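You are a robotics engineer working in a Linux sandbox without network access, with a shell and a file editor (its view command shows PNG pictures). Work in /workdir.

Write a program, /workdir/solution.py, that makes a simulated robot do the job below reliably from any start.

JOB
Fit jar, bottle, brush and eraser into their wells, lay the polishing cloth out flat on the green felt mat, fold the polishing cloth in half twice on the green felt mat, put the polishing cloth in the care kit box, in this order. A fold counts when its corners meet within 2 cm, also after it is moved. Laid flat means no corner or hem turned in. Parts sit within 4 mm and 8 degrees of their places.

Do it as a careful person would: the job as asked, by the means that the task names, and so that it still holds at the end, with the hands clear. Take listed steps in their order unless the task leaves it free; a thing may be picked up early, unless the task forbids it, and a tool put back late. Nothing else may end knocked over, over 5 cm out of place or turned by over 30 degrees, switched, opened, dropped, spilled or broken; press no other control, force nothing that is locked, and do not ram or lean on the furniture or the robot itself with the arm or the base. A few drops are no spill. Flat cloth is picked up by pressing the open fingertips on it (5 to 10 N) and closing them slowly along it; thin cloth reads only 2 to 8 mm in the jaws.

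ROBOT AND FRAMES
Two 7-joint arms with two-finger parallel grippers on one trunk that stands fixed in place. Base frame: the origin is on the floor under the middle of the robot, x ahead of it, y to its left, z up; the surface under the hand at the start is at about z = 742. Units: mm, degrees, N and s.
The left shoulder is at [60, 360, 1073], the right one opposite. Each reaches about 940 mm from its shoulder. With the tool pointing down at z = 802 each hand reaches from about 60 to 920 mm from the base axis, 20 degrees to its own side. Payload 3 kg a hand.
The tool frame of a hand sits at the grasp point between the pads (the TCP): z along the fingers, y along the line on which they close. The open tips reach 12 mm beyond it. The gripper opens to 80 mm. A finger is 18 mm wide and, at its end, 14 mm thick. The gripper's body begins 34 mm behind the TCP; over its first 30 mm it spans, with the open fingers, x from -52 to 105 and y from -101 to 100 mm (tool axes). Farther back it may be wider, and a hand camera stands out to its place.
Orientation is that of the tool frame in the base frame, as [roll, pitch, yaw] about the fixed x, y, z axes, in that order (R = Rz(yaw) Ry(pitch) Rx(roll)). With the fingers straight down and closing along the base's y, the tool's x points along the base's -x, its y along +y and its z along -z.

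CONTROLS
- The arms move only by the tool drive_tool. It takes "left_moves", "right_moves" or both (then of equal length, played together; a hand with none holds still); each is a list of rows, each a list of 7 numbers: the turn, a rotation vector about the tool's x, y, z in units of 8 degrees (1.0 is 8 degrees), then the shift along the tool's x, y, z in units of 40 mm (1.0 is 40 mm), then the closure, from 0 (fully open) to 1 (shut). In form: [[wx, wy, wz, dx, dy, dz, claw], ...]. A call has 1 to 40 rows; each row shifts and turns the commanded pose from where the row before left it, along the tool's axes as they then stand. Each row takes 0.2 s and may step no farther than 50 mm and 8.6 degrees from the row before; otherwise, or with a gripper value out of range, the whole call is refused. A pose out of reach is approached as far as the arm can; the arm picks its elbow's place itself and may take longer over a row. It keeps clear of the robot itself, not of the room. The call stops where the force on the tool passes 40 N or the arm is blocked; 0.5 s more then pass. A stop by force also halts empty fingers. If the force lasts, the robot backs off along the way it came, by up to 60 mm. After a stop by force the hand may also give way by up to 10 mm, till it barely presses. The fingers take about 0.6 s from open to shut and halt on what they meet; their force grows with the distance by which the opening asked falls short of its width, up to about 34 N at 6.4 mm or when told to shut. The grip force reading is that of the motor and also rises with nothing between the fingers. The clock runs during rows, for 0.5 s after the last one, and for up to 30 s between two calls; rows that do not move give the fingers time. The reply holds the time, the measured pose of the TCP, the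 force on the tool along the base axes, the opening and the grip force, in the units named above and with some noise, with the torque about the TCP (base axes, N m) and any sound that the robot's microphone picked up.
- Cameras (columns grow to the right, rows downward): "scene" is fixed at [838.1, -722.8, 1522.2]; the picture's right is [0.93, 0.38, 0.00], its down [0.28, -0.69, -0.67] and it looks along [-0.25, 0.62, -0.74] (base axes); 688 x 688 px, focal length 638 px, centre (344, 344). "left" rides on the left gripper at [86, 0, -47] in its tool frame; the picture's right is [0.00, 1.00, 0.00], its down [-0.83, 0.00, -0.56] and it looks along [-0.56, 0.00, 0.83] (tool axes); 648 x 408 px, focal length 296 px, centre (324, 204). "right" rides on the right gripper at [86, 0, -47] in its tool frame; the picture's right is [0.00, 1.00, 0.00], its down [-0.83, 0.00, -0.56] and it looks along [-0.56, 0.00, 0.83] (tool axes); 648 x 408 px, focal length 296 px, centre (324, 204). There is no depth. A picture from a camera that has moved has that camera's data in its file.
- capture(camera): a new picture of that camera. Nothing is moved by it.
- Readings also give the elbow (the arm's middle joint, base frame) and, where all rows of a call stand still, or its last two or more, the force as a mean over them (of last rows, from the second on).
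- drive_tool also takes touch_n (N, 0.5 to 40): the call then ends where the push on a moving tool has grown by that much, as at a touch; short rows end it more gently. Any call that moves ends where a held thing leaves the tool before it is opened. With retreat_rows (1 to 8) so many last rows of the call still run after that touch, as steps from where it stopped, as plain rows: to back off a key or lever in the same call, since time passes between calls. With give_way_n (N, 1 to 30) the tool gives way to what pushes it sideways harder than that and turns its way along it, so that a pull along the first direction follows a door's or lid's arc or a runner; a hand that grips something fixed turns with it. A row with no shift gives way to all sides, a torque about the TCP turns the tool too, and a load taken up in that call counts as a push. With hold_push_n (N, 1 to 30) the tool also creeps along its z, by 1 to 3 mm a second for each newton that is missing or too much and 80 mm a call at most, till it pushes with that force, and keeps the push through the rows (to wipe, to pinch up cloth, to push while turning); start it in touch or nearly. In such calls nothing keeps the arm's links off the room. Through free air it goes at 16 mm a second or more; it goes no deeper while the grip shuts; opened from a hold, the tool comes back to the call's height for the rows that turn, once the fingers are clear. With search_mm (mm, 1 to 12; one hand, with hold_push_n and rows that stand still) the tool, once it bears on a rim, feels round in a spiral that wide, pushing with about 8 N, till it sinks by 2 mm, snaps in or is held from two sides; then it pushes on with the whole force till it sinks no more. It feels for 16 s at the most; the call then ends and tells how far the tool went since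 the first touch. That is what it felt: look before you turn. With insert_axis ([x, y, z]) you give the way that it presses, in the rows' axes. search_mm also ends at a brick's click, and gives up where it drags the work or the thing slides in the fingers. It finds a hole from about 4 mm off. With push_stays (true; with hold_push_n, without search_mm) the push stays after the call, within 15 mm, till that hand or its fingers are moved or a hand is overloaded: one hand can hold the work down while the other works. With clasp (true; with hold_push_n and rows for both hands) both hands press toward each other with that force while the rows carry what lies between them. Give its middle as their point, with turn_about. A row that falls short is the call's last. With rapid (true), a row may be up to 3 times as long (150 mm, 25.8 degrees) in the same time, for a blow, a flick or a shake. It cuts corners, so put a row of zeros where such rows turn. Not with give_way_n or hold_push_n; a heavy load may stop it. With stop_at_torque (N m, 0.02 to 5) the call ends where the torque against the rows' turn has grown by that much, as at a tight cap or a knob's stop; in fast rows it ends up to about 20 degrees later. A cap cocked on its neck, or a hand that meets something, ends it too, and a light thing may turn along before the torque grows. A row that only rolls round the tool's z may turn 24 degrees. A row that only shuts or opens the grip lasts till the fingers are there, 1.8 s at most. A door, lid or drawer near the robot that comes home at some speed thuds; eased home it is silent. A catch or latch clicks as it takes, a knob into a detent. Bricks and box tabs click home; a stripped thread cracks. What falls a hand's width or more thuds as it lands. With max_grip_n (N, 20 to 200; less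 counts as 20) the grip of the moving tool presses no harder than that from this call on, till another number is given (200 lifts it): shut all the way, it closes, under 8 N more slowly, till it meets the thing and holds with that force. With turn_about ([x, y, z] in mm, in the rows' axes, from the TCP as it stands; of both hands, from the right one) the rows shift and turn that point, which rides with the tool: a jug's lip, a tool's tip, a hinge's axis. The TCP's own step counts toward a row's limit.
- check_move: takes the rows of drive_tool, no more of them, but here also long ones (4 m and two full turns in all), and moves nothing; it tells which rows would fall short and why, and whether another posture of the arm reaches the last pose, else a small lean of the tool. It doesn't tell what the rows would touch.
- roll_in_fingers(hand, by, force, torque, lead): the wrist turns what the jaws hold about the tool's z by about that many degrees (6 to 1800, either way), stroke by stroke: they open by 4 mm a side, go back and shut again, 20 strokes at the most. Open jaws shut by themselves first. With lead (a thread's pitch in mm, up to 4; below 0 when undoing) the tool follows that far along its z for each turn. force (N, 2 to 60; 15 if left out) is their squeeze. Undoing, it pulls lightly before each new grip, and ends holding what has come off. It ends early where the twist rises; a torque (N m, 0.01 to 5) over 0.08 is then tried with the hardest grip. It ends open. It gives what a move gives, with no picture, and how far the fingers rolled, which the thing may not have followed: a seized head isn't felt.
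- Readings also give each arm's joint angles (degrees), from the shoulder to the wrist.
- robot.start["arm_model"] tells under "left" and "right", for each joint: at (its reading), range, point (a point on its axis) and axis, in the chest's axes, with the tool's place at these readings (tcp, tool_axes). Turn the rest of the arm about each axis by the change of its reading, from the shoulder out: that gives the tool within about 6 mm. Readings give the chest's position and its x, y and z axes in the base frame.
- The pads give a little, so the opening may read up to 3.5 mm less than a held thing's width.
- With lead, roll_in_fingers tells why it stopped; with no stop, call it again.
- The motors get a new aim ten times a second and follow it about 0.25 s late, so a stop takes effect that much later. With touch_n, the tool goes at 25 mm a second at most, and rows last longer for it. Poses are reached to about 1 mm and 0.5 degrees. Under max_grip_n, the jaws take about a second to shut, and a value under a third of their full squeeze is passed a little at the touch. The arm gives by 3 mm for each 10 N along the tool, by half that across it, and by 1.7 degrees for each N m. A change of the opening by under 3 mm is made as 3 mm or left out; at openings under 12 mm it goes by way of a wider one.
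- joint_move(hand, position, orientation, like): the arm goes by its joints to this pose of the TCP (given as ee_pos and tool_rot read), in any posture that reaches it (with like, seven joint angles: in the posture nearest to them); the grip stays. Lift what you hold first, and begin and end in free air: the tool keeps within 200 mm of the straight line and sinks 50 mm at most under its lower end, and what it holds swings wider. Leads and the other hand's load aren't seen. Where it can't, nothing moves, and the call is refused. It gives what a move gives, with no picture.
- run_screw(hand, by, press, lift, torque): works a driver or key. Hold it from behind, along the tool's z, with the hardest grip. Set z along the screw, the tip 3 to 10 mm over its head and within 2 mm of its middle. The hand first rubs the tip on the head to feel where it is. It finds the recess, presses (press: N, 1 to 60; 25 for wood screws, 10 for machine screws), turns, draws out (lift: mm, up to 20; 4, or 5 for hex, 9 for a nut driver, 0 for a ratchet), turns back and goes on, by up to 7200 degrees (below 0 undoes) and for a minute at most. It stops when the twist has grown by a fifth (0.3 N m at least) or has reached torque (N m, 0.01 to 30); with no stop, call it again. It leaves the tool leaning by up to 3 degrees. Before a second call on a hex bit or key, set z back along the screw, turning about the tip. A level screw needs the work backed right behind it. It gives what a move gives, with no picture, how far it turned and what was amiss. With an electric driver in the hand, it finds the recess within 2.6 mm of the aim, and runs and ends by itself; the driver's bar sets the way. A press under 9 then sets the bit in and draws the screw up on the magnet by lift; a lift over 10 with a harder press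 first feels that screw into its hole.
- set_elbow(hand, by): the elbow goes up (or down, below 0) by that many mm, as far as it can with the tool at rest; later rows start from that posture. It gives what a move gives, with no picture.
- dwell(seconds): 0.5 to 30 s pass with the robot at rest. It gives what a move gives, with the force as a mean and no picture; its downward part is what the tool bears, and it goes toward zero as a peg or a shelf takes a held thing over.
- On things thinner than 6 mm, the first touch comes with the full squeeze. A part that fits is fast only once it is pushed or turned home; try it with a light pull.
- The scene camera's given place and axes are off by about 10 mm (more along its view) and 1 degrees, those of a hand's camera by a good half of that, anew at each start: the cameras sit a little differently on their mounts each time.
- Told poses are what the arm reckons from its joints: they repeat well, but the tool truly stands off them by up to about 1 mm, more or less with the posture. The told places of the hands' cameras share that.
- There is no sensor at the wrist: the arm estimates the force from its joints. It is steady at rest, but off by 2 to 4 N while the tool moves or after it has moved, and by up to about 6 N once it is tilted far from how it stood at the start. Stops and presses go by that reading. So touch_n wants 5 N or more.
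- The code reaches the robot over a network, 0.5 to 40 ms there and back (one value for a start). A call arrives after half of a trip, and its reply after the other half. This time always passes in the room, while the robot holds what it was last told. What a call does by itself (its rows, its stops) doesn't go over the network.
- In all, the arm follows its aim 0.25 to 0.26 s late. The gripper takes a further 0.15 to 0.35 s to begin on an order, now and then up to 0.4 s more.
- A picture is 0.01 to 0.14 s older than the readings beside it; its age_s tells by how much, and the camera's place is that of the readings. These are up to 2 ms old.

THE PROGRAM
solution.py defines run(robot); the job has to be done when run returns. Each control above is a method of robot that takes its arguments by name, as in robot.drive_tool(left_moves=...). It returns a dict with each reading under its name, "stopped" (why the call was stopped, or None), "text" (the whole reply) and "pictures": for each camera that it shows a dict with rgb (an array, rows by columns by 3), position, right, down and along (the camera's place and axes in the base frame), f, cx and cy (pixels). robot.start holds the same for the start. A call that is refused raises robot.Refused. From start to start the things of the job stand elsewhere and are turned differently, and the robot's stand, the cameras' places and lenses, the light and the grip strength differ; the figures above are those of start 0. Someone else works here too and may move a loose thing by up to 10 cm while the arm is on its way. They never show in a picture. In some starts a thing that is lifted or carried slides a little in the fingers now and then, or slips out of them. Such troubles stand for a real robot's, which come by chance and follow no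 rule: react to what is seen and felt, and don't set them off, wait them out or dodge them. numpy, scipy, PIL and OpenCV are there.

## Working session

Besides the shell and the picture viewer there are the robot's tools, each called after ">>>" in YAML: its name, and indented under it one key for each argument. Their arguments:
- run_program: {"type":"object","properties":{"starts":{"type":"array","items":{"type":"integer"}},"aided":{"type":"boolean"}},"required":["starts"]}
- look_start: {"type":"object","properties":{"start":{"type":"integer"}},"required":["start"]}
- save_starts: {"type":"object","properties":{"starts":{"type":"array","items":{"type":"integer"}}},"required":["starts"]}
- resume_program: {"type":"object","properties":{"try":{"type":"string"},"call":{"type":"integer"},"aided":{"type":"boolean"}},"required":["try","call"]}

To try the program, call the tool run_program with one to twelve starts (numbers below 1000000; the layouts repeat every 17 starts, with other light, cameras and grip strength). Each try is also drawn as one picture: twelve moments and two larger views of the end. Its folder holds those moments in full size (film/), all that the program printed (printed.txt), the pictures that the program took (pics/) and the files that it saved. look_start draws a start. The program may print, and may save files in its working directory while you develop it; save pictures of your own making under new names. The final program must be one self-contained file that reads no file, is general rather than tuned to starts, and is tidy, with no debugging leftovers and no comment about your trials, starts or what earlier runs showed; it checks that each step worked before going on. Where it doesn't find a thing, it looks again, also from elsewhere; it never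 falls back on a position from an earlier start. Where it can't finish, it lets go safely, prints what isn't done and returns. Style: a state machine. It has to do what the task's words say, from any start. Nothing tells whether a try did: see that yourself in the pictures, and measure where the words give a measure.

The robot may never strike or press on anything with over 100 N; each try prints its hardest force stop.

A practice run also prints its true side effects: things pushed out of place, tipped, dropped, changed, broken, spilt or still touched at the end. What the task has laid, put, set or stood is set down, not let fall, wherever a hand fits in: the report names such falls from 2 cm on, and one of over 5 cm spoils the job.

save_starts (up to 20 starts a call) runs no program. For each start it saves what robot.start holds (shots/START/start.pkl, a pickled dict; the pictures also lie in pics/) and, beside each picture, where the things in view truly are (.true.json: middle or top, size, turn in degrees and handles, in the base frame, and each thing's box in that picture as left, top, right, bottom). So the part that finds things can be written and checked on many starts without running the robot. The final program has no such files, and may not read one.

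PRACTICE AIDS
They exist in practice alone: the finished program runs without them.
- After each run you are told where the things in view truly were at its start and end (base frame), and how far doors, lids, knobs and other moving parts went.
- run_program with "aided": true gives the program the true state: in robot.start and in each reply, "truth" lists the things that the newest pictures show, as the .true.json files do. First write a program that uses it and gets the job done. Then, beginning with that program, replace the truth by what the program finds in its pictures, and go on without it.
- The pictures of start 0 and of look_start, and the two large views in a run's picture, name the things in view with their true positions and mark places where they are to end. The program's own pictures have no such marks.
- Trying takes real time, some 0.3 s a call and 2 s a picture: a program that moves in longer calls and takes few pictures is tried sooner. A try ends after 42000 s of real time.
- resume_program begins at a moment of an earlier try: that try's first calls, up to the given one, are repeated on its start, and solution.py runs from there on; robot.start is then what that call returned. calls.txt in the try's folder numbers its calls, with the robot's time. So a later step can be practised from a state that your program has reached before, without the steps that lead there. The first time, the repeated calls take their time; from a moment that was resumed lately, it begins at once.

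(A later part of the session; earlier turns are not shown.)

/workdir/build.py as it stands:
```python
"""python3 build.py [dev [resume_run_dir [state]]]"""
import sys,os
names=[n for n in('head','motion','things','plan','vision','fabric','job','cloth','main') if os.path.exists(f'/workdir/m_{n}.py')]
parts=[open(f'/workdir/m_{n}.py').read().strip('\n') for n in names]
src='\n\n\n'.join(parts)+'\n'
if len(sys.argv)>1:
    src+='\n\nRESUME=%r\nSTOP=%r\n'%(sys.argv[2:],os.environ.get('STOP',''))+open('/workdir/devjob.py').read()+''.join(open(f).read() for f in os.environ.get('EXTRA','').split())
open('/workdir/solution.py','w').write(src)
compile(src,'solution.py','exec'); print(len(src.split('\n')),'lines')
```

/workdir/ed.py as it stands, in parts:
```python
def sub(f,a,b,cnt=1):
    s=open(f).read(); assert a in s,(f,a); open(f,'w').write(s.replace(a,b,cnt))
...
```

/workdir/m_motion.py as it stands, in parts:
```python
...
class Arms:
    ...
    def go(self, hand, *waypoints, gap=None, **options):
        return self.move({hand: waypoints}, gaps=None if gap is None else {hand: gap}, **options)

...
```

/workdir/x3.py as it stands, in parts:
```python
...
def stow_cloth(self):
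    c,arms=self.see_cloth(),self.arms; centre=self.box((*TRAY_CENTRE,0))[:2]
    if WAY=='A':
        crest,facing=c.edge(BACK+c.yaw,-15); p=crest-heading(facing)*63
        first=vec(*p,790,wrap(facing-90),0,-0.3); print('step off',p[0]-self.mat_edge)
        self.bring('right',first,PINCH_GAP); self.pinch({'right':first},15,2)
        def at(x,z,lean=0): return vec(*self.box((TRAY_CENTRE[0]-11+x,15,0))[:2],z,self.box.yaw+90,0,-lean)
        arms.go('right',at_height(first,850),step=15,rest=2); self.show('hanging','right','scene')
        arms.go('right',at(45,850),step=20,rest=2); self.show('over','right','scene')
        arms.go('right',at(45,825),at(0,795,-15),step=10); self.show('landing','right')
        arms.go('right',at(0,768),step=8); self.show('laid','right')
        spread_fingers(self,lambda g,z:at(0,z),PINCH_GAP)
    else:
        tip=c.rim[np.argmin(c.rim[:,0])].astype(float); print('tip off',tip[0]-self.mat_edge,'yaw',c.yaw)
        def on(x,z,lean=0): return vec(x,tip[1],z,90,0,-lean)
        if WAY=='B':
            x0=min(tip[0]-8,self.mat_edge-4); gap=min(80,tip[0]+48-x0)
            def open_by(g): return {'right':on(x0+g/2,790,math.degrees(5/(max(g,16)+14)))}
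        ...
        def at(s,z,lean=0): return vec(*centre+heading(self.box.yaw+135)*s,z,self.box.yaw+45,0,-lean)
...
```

```bash
cd /workdir && cat m_cloth.py
```

```text
# ---------------------------------------------------------------------------
# The cloth
# ---------------------------------------------------------------------------

HALF = CLOTH_SIDE / 2
SLIDE_N = 6
CLOTH_GRIP_N = 20
PINCH_GAP = 57
INSETS, DEPTH, ASIDE, PIN_N, CARRY_Z = (18, 36), 38, 0, 8, 812
INSET, ONTO_MAT, TURN = 15, 7, 0
GATHERED_GAP = 22
MM_PER_N = 0.55
AHEAD, LEFT, BACK, RIGHT = 0.0, 90.0, 180.0, -90.0
SIDE = {"left": 1, "right": -1}
PRESSING_HAND = np.vstack([HAND_BODY, finger_points(FULL_OPENING)])


@dataclass(frozen=True)
class Fold:
    """Both hands pinch the line to fold, lift it till the halves hang together, and lay them down toward the robot.

    Each row of lifting and laying holds the way toward the robot, the height and the lean of the fingers.
    """
    pitch: float
    force: float
    step: float
    thinnest: float
    lifting: tuple
    laying: tuple


FIRST_FOLD = Fold(0, 8, 0, 1.2, ((0, 800, 0), (0, 830, 0), (-50, 900, 0)),
                  ((-20, 880, 0), (40, 830, 0), (100, 785, 0), (130, 763, 0)))
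SECOND_FOLD = Fold(20, 12, 2, 2.95, ((0, 800, 0), (0, 860, 0), (-45, 898, 0), (-265, 906, 10)),
                   ((-255, 885, 12), (-195, 877, 24), (-135, 855, 38), (-85, 832, 47), (-35, 811, 50)))


def touching(pose):
    """The pose at the height where the fingertips just meet flat cloth."""
    return at_height(pose, MAT_Z + TIP_LENGTH + 2.5 + pose[4] / 10)


class ClothWork(PartStates):
    """Looking at the cloth, sliding it and pinching it."""

    cloth = None

    @property
    def home(self):
        """Where the cloth's middle should be for folding."""
        return vec(self.mat.origin[0] - MAT_SIZE[0] / 2 + HALF + 17, max(0.0, self.box_side + 195))

    @property
    def mat_edge(self):
        return self.mat((-MAT_SIZE[0] / 2, self.home[1] - self.mat.origin[1], 0))[0]

    @property
    def box_side(self):
        return self.box.origin[1] + BOX_SIZE[1] / 2

    def see_cloth(self, level=MAT_Z + 2):
        """Looks from above, from one place after another, till the cloth's whole rim has been seen."""
        target = self.cloth.centre if self.cloth else self.mat((0, 270, 0))[:2]
        views = []
        for turn, elsewhere in ((0, (0, 0)), (40, (0, 300)), (-40, (-60, -300)), (0, (-250, 0)), (70, (0, 0))):
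            views.append(self.unscreened(self.look_at(target - (40, 0), 1030, turn)))
            cloth = Silhouette(views, self.mat.origin, level)
            if cloth.whole:
                self.cloth = cloth
                return cloth
            target = (cloth.centre + cloth.cut.mean(axis=0)) / 2 if cloth.found else self.mat((*elsewhere, 0))[:2]
        raise GiveUp("the cloth was not found")

    def cloth_stayed(self, hand, slack):
        return self.cloth.stayed(self.unscreened(self.look(hand)), slack)

    def bear_down(self, poses, force):
        """Presses open fingertips on the cloth, by as much as the arms give under that force. Returns the aims."""
        self.arms.move({hand: [raised(touching(pose), 3)] for hand, pose in poses.items()}, step=15, rest=0)
        pressed = {hand: raised(touching(pose), -MM_PER_N * force) for hand, pose in poses.items()}
        self.arms.move({hand: [pose] for hand, pose in pressed.items()}, step=3)
        return pressed

    def plan_slide(self, start, end):
        """The hand and poses that get farthest along a slide; start and end are x, y and the hand's yaw."""
        fence = Obstacle(self.mat @ Frame.upright(0, MAT_SIZE[1] / 2 + 115, 0, 0), (500, 100), 0, TRAVEL_Z)
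        obstacles, choices = self.obstacles() + [fence], []
        for hand, flip, pitch in product(HANDS, (-180, 0, 180), (0, 10, 18)):
            poses = [touching(vec(x, y, 0, yaw + flip, pitch, 0)) for x, y, yaw in np.linspace(start, end, 21)]
            margins = [min(reach_margin(hand, pose), 3 * clearance(Frame.of_tool(pose)(PRESSING_HAND), obstacles) - 15)
                       for pose in poses]
            count = next((k for k, margin in enumerate(margins) if margin < 0), len(poses))
            if count > 1:
                twist = abs(poses[count // 2][3] - bearing(poses[count // 2][:2] - SHOULDERS[hand][:2]))
                merit = count - pitch / 20 + min(40, *margins[:count]) / 40 - twist / 400
                choices.append((merit, hand, poses[0], poses[count - 1]))
        return max(choices, key=lambda choice: choice[0])[1:] if choices else None

    def slide_cloth(self, start, end):
        """Presses the open fingertips on the cloth and slides it over the mat, if it still lies where it did."""
        plan, arms = self.plan_slide(start, end), self.arms
        if plan is None:
            return
        hand, first, last = plan
        self.bring(hand, at_height(first, TRAVEL_Z))
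        if not self.cloth_stayed(hand, 20):
            return
        arms.go(hand, raised(first, 45), rest=0)
        height = self.bear_down({hand: first}, SLIDE_N)[hand][2]
        arms.go(hand, at_height(last, height), step=25, turn=5, rest=0)
        arms.go(hand, raised(arms.aim[hand], 50), step=30, rest=0)
        self.cloth.centre = self.cloth.centre + (last - first)[:2] * 0.8

    def work_fingers(self, poses_at, goal):
        """Takes pressed fingers slowly to an opening; poses_at(opening) gives the hands' poses on the way."""
        arms, hands = self.arms, list(poses_at(goal))
        for _ in range(8):
            now = max((arms.opening(hand) for hand in hands), key=lambda opening: abs(opening - goal))
            if abs(now - goal) < 3:
                break
            gaps = np.linspace(now, goal, 1 + round(abs(now - goal) / 5))[1:]
            paths = {hand: [poses_at(gap)[hand] for gap in gaps] for hand in hands}
            if arms.play(paths, dict.fromkeys(hands, gaps), max_grip_n=200):
                gaps = {hand: arms.opening(hand) for hand in hands}
                arms.move({hand: [poses_at(gaps[hand])[hand]] for hand in hands}, gaps=gaps)

    def pinch(self, poses, force, step=0.0):
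        """Gathers a ridge under the pressed fingertips, then takes the pressure off and shuts them on it.

        step is by how much the nearer fingertip stands lower.
        """
        def poses_at(gap, lift):
            lean = math.degrees(step / (gap + 14))
            return {hand: touching(pose) + vec(0, 0, lift - step / 2, 0, 0, -lean * heading(pose[3])[1])
                    for hand, pose in poses.items()}

        self.bear_down(poses_at(PINCH_GAP, 0), force + step / 2 / MM_PER_N)
        self.work_fingers(lambda gap: poses_at(gap, -MM_PER_N * force), GATHERED_GAP)
        self.show("gathered", *poses)
        for _ in range(3):
            if not self.arms.move({hand: [pose] for hand, pose in poses_at(GATHERED_GAP, 2).items()}, step=4):
                break
        self.shut_on_cloth(poses)
        self.show("shut", *poses)

    def clamp(self, poses_at, gap, force):
        """Pins the cloth with one fingertip and shuts the other against it; poses_at(opening) gives the hands' poses."""
        arms = self.arms

        def pressed(opening):
            return {hand: raised(touching(pose), -MM_PER_N * force) for hand, pose in poses_at(opening).items()}

        arms.move({hand: [pose] for hand, pose in poses_at(gap).items()}, step=30, rest=0)
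        hands = self.bear_down(poses_at(gap), force)
        self.work_fingers(pressed, 17)
        for _ in range(4):
            shut = {hand: [pose] for hand, pose in pressed(5).items()}
            if not arms.move(shut, gaps=dict.fromkeys(hands, 0), rest=4, max_grip_n=200):
                break

    def unpinch(self, poses, force):
        """Lets a pinched ridge go and spreads it flat again."""
        self.arms.set_gap(dict.fromkeys(poses, GATHERED_GAP))
        pressed = self.bear_down(poses, force)
        self.work_fingers(lambda _: pressed, PINCH_GAP)

    def shut_on_cloth(self, hands):
        for _ in range(4):
            stopped = self.arms.set_gap(dict.fromkeys(hands, 0), max_grip_n=CLOTH_GRIP_N)
            if not stopped and all(self.arms.opening(hand) < 10 for hand in hands):
                break

    def fold(self, fold, left, right):
        """Folds the cloth along the line through two points. Returns whether the hands held it to the end."""
        arms, yaw = self.arms, bearing(left - right) - 90
        poses = {hand: vec(*point, MAT_Z + 45, yaw - 90 * SIDE[hand], fold.pitch, -SIDE[hand] * fold.force / 32)
                 for hand, point in zip(HANDS, (left, right))}
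        apart = {hand: at_height(pose, TRAVEL_Z) - vec(*heading(pose[3]) * 50, 0, 0, 0, 0) for hand, pose in poses.items()}

        def follow(rows, **options):
            routes = {hand: [vec(*(pose[:2] - heading(yaw) * way), z, *pose[3:5], SIDE[hand] * lean)
                             for way, z, lean in rows] for hand, pose in poses.items()}
            arms.move(routes, **options)

        def holding():
            return fold.thinnest < arms.opening("left") < 10 and 1.2 < arms.opening("right") < 10

        arms.travel(apart, dict.fromkeys(HANDS, PINCH_GAP))
        if not all(self.cloth_stayed(hand, 8) for hand in HANDS):
            return False
        arms.move({hand: [pose] for hand, pose in poses.items()}, step=30)
        self.pinch(poses, fold.force, fold.step)
        held = holding()
        if held:
            follow(fold.lifting, step=22, rest=2)
            self.show('hanging', 'left')
            follow(fold.laying, step=15, rest=0)
            arms.set_gap(dict.fromkeys(HANDS, 24))
            self.cloth.centre = self.cloth.centre - heading(yaw) * (fold.laying[-1][0] - 60)
        else:
            self.unpinch(poses, fold.force)
        away = vec(*heading(yaw) * -0.8 * fold.laying[-1][2] * held, 35, 0, 0, 0)
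        arms.move({hand: [arms.aim[hand] + away] for hand in HANDS}, step=15, rest=0)
        arms.move({hand: [pose] for hand, pose in apart.items()}, rest=0)
        return held


class ClothStates(ClothWork):
    """The states that smooth the cloth, fold it and put it away. Each returns the next state."""

    strokes = 0
    thin_pinches = 0

    def study_cloth(self):
        cloth = self.see_cloth()
        if not cloth.spread:
            return self.smooth_cloth
        if not cloth.flat:
            return self.free_corner
        if np.all(np.abs(cloth.centre - self.home) < (15, 30)) and abs(cloth.yaw) < 8:
            return self.fold_once
        return self.centre_cloth

    def smooth_cloth(self):
        """Draws the cloth along the mat by its leading edge; what trails behind unrolls on the felt."""
        cloth = self.cloth
        ends = {RIGHT: self.box_side + 75, LEFT: self.mat.origin[1] + 365}
        way = RIGHT if cloth.centre[1] > sum(ends.values()) / 2 else LEFT
        bunched = cloth.share < 0.5
        aside = -40 if bunched and way == RIGHT else (0, 0, 70, 70, -70, -70)[self.strokes % 6]
        point, facing = cloth.edge(way + cloth.yaw, aside)
        point = point - heading(facing) * 18
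        self.slide_cloth(vec(*point, facing), vec(point[0] + self.home[0] - cloth.centre[0], ends[way], way))
        self.strokes += 1
        return self.study_cloth

    def free_corner(self):
        """Lifts the cloth beside a corner that is turned in, so that it falls free, and lays it down trailing."""
        _, corner, outward = self.cloth.worst_corner()
        spot = corner - 43 * heading(outward - 45) - 35 * heading(outward + 45)
        plan = self.plan_slide(vec(*spot, outward + 45), vec(*spot + 30 * heading(outward), outward + 45))
        if plan is None:
            return self.smooth_cloth
        hand, first, last = plan
        self.bring(hand, at_height(first, TRAVEL_Z), PINCH_GAP)
        if self.cloth_stayed(hand, 8):
            self.arms.go(hand, raised(first, 45), rest=0)
            self.pinch({hand: first}, FIRST_FOLD.force)
            self.arms.go(hand, raised(first, 30), raised(last, 75), step=15, rest=2)
            self.look(hand)
            self.arms.go(hand, raised(last, 50), raised(first, 15), raised(first, 2), step=10, rest=0)
            self.unpinch({hand: first}, FIRST_FOLD.force)
            self.arms.go(hand, raised(first, 50), step=30, rest=0)
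        return self.study_cloth

    def centre_cloth(self):
        """Draws the flat cloth to where it is folded, by the edge that leads on the way there."""
        cloth = self.cloth
        way = 90 * round(bearing(self.home - cloth.centre) / 90)
        reach = 70 if way == AHEAD else HALF - 25
        self.slide_cloth(vec(*cloth.centre + heading(way + cloth.yaw) * reach, way + cloth.yaw),
                         vec(*self.home + heading(way) * reach, way))
        return self.study_cloth

    def fold_once(self):
        near_left, near_right, far_right, far_left = self.cloth.corners(self.cloth.yaw)
        left, right = (near_left + far_left) / 2, (near_right + far_right) / 2
        inward = 35 * unit(right - left)
        self.fold(FIRST_FOLD, left + inward, right - inward)
        return self.turn_strip if self.see_cloth().folded(1) else self.study_cloth

    def turn_strip(self):
        """Turns the once folded cloth a quarter, so that its open side faces left and its middle lies on the mat's edge."""
        self.slide_cloth(vec(*self.cloth.centre, self.cloth.yaw), vec(self.mat_edge + ONTO_MAT, self.home[1], 90))
        return self.fold_twice

    def fold_twice(self):
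        cloth = self.see_cloth()
        near, _, _, far = cloth.corners(cloth.yaw)
        middle, inward = (near + far) / 2, heading(bearing(far - near) - 90)
        left, right = middle + INSET * inward, middle + (INSET + 97) * inward
        if max(abs(point[0] - self.mat_edge - ONTO_MAT) for point in (left, right)) > 6:
            self.slide_cloth(vec(*middle + 75 * inward, bearing(far - near)), vec(self.mat_edge + ONTO_MAT, self.home[1], 0))
            return self.fold_twice
        if not self.fold(SECOND_FOLD, left, right):
            return self.fold_twice
        if not self.see_cloth().folded(2):
            raise GiveUp("the second fold is not neat")
        return self.turn_packet

    def turn_packet(self):
        """Turns the folded cloth a quarter, so that its last fold faces the box."""
        tray = self.box((*TRAY_CENTRE, 0))
        self.slide_cloth(vec(*self.cloth.centre, self.cloth.yaw + TURN), vec(tray[0], self.box_side + 130, 90 + TURN))
        return self.stow_cloth

    def stow_cloth(self):
        cloth, arms = self.see_cloth(), self.arms
        point, facing = cloth.edge(RIGHT + cloth.yaw, -ASIDE)
        tray = self.box((*TRAY_CENTRE, 0))

        def at(way, z, lean):
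            return vec(*(point + heading(facing) * way), z, facing + 90, 0, lean)

        def open_by(gap):
            return {"right": at(gap / 2 - DEPTH, MAT_Z + 45, math.degrees(4 / (max(gap, 16) + 14)))}

        self.bring("right", at_height(open_by(DEPTH + 8)["right"], TRAVEL_Z), DEPTH + 8)
        if not self.cloth_stayed("right", 8):
            return self.stow_cloth
        self.clamp(open_by, DEPTH + 8, PIN_N)
        self.show("shut", "right")

        def over_tray(way, z):
            return vec(*self.box((TRAY_CENTRE[0] - ASIDE - 5, DEPTH - 32 - way, 0))[:2], z, self.box.yaw, 0, 30)

        arms.go("right", at(10 - DEPTH, 785, 10), at(30 - DEPTH, CARRY_Z, 20), step=15)
        self.show("lifted", "right")
        arms.go("right", over_tray(-65, CARRY_Z), over_tray(13, CARRY_Z), over_tray(45, 805), over_tray(60, 790), step=15)
        self.show("laid", "right")
        arms.set_gap({"right": 24})
        arms.go("right", over_tray(80, 825), step=15)
        self.cloth.centre = tray[:2]
        return self.check_all

    def check_all(self):
        self.see_cloth(TRAY_FLOOR + 3)
        return None
```

```bash
cd /workdir && python3 - <<'E'
from ed import sub
sub('x3.py',"arms.go('right',at(45,850),step=20,rest=2)","arms.go('right',at(35,850),step=20,rest=2)")
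sub('x3.py',"arms.go('right',at(45,825),at(0,795,-15),step=10)","arms.go('right',at(35,825),at(0,795,-8),step=10)")
E
EXTRA="x4.py x3.py" python3 build.py dev && cat m_main.py devjob.py x4.py && cat m_fabric.py
```

```text
1818 lines
class Job(ClothStates):
    """Runs the states one after another, each a limited number of times."""

    VISITS = 14

    def run(self, state):
        visits = Counter()
        try:
            while state:
                visits[state.__name__, self.part] += 1
                if visits[state.__name__, self.part] > self.VISITS and state != self.choose_part:
                    raise GiveUp(f"{state.__name__} does not succeed")
                state = state()
        except (GiveUp, self.robot.Refused) as reason:
            print("Stopped:", reason)
        self.arms.travel(PARK, dict.fromkeys(HANDS, FULL_OPENING))


def run(robot):
    job = Job(robot)
    job.run(job.survey)
import pickle,time,glob,os,traceback,io
np.set_printoptions(precision=1,suppress=True,linewidth=200)
class Spy:
    def __init__(s,robot):
        s.r=robot; s.start=robot.start; s.Refused=robot.Refused; s.log=[]; s.n=0; s.truth=robot.start.get('truth'); s.last=robot.start; s.tag=''
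        s.f=open('trace.txt','w'); s.pic=open('log.pks','wb'); s.k=0; s.known={}
    def say(s,*a): print(*a,file=s.f,flush=True)
    def __getattr__(s,name):
        def f(**k):
            t=time.time(); r=getattr(s.r,name)(**k); s.n+=1
            if 'clock' in r:
                s.last=r
                hs=[h for h in HANDS if h+'_moves' in k or k.get('hand')==h]
                line='#%d t=%.1f real %.0f n=%d %s %s'%(s.n,r['clock'],time.time()-t,len(k.get('left_moves') or k.get('right_moves') or []),{a:b for a,b in k.items() if 'moves' not in a} or '',r['stopped'] or '')
                for h in hs: line+=' | %s %s %s F%s o%.1f g%.0f'%(h[0],r[h+'_ee_pos'],r[h+'_tool_rot'],r[h+'_force'],r[h+'_opening'],r[h+'_grip_force'])
                extra=[l for l in r['text'].split('\n') if not l.startswith(('left','right','clock','chest','stopped')) or ' hand' in l[:12]]
                s.say(line,*extra)
            if name=='capture':
                d={**s.last,**r}; c=k['camera']; p=dict(d['pictures'][c]); p['rgb']=cv2.imencode('.png',p['rgb'],[cv2.IMWRITE_PNG_COMPRESSION,1])[1]; d['pictures']={c:p}
                pickle.dump((s.tag,c,d),s.pic); s.pic.flush(); s.say('#%d pic %d %s %s'%(s.n,s.k,c,s.tag)); s.k+=1
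                for t in r.get('truth',[]):
                    n=t['name']; v=np.array(t.get('own_corners') or t.get('centre') or t.get('top')).round().astype(int).tolist()
                    v=(v,t.get('turn'),t.get('lies_open'),t.get('top_z'))
                    if s.known.get(n)!=v:
                        s.known[n]=v; s.say('     truth',n,*[x for x in v if x is not None])
            return r
        return f
class Pick(pickle.Pickler):
    def persistent_id(s,o):
        if isinstance(o,Spy): return 'spy'
        if isinstance(o,Part): return 'part:'+o.name
        if isinstance(o,type) and o.__name__ in globals() and globals()[o.__name__] is o: return 'class:'+o.__name__
def unpick(f,spy):
    u=pickle.Unpickler(f)
    u.persistent_load=lambda i: spy if i=='spy' else next(p for p in PARTS if p.name==i[5:]) if i[:5]=='part:' else globals()[i[6:]]
    return u.load()
QUIET=('choose_part','let_go','carry_part','study_cloth','take_part','survey','insert_part','turn_strip','turn_packet')
def note(*a): SPY.say('   >',*a)
def spread(C): return [round(float(np.linalg.norm(np.subtract(C[i],C[j])))) for i,j in((0,1),(1,2),(2,3),(3,0),(0,2),(1,3))]
_see=ClothStates.see_cloth
def see_noted(self,*a,**k):
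    c=_see(self,*a,**k); K=c.corners(c.yaw); t=SPY.known.get('polishing cloth')
    note('cloth share %.3f yaw %.1f'%(c.share,c.yaw),c.centre.round(),K.astype(int).tolist(),spread(K),'TRUE',t and (spread(t[0]),t[2:]))
    return c
ClothStates.see_cloth=see_noted
def run(robot):
    global SPY
    SPY=spy=Spy(robot); job=Job(spy); name='survey'
    if RESUME:
        best=None
        for f in glob.glob('/workdir/runs/%s*/snap_*.pkl'%RESUME[0]):
            if abs(float(f.split('snap_')[1].split('_')[0])-robot.start['clock'])<0.06 and (best is None or f>best): 
                d=unpick(open(f,'rb'),spy)
                if np.allclose(d[1]['arms'].reading['right_ee_pos']+d[1]['arms'].reading['left_ee_pos'],robot.start['right_ee_pos']+robot.start['left_ee_pos'],atol=1): best=f; name,state=d
        job.__dict__.update(state); name=RESUME[1] if len(RESUME)>1 else name
    k=[0]
    def wrapped(n,fn):
        def w():
            spy.tag=n; k[0]+=1
            with open('snap_%.1f_%03d_%s.pkl'%(job.arms.reading['clock'],k[0],n),'wb') as f: Pick(f).dump((n,{a:b for a,b in job.__dict__.items() if type(b).__name__!="function"}))
            spy.say('== %s %s (after call %d)'%(n,job.part.name if job.part else '',spy.n)); n in QUIET or print(n,end=' ')
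            if n in STOP.split(','): return None
            t=time.process_time(); nxt=fn(); spy.say('   cpu %.1f'%(time.process_time()-t)); return nxt
        w.__name__=n; return w
    import inspect,re
    src=open('/workdir/solution.py').read()
    for n in set(re.findall(r'self\.(\w+)(?= if | else |$|,|\))',src,re.M))|{name}:
        fn=getattr(type(job),n,None)
        if inspect.isfunction(fn) and len(inspect.signature(fn).parameters)==1 and 'def %s(self)'%n in src: setattr(job,n,wrapped(n,getattr(job,n)))
    job.survey_=getattr(job,name)
    try: job.run(job.survey_)
    except Exception: traceback.print_exc(); spy.say(traceback.format_exc())

def show(self,tag,*hands):
    old=SPY.tag; SPY.tag=tag; SPY.known.pop('polishing cloth',None)
    for h in hands: self.look(h) if h in HANDS else self.robot.capture(camera=h)
    t=SPY.known.get('polishing cloth'); SPY.tag=old
    SPY.say('   @',tag,t and t[0],t and t[-1],'o',[self.arms.opening(h) for h in hands if h in HANDS],self.arms.pose(hands[0])[:3].round().astype(int).tolist())
Job.show=show
# ---------------------------------------------------------------------------
# The looks of the cloth
# ---------------------------------------------------------------------------

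CLOTH_SIDE = 302.0


def redness(view):
    red, green, blue = cv2.split(view.colours)
    return np.minimum(red - green, 3 * (green - blue)) / (red + green + 0.05)


class Silhouette:
    """The cloth from above: the largest patch of ground that is orange in every view that shows it."""

    def __init__(self, views, centre, level=MAT_Z + 2):
        origin = np.round(centre[:2]) - (400, 560)
        ground = lattice(origin[0] + np.arange(800), origin[1] + np.arange(1120), (level,)).reshape(1120, 800, 3)
        seen, bare = np.zeros((2, *ground.shape[:2]), bool)
        for view in views:
            pixels = view.project(ground).astype(np.float32)
            shown = view.lookup(view.clear, pixels)
            seen |= shown
            bare |= shown & (cv2.remap(redness(view), pixels, None, cv2.INTER_LINEAR) < 0.07)
        mask = cv2.morphologyEx((seen & ~bare).astype(np.uint8), cv2.MORPH_OPEN, np.ones((3, 3)))
        contours = cv2.findContours(mask, cv2.RETR_EXTERNAL, cv2.CHAIN_APPROX_NONE)[0]
        contour = max(contours, key=cv2.contourArea, default=np.zeros((1, 1, 2), np.int32))
        inside = cv2.fillPoly(np.zeros_like(mask), [contour], 1)
        self.rim = contour[:, 0] + origin
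        self.points = ground[inside > 0][:, :2]
        self.centre = self.points.mean(axis=0)
        self.share = len(self.points) / CLOTH_SIDE ** 2
        hidden = ndimage.binary_dilation(~seen, iterations=3)[contour[:, 0, 1], contour[:, 0, 0]]
        self.cut = self.rim[hidden]

    @property
    def found(self):
        return self.share > 0.08

    @property
    def whole(self):
        return self.found and len(self.cut) < 15

    @property
    def yaw(self):
        """The turn of the smallest rectangle round it, between -45 and 45 degrees."""
        return wrap(cv2.minAreaRect(self.rim.astype(np.float32))[2], 90)

    def extent(self, direction):
        return np.ptp(self.rim @ heading(direction))

    def edge(self, direction, aside=0.0, length=110.0):
        """The middle and the outward bearing of a stretch of the rim that faces in direction."""
        out, left = heading(direction), heading(direction + 90)
        local = (self.rim - self.centre) @ np.c_[left, out] - (aside, 0)
        stations = np.arange(-length / 2, length / 2 + 1, 5)
        depths = [local[np.abs(local[:, 0] - station) < 2, 1].max(initial=-np.inf) for station in stations]
        met = np.isfinite(depths)
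        slope, depth = np.polyfit(stations[met], np.array(depths)[met], 1)
        return self.centre + left * aside + out * depth, direction - math.degrees(math.atan(slope))

    def corners(self, yaw):
        """Its outermost points: near left, near right, far right and far left."""
        return np.array([self.rim[np.argmax(self.rim @ heading(yaw + turn))] for turn in (135, 225, 315, 45)])

    def worst_corner(self):
        """Of the points where its edges would meet, the one farthest off the rim: how far, the point, its bearing."""
        found = []
        for direction in self.yaw + np.arange(0, 360, 90):
            (first, facing), (second, turned_facing) = self.edge(direction, 80, 60), self.edge(direction + 90, -80, 60)
            normals = np.array([heading(facing), heading(turned_facing)])
            point = np.linalg.lstsq(normals, np.sum(normals * (first, second), axis=1), rcond=None)[0]
            found.append((np.linalg.norm(self.rim - point, axis=1).min(), point, direction + 45))
        return max(found, key=lambda corner: corner[0])

    @property
    def spread(self):
        return self.share > 0.985

    @property
    def flat(self):
        return self.spread and self.worst_corner()[0] < 7

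    def folded(self, times):
        """Whether it has the outline of a cloth folded in half so many times."""
        short, long = sorted(self.extent(self.yaw + turn) for turn in (0, 90))
        if times == 1:
            return 0.47 < self.share < 0.59 and short < 172 and 285 < long < 328
        return 0.22 < self.share < 0.34 and long < 190

    def stayed(self, view, slack):
        """Whether a later picture still shows cloth all over it, but for slack along the rim."""
        points = self.points[::23]
        points = points[[cv2.pointPolygonTest(self.rim.astype(np.float32), point.tolist(), True) > slack for point in points]]
        pixels = view.project(np.insert(points, 2, MAT_Z + 2, axis=1))
        shown = view.lookup(view.clear, pixels)
        return np.sum(view.lookup(redness(view), pixels)[shown] < 0.07) < 8 + 0.01 * shown.sum()
```

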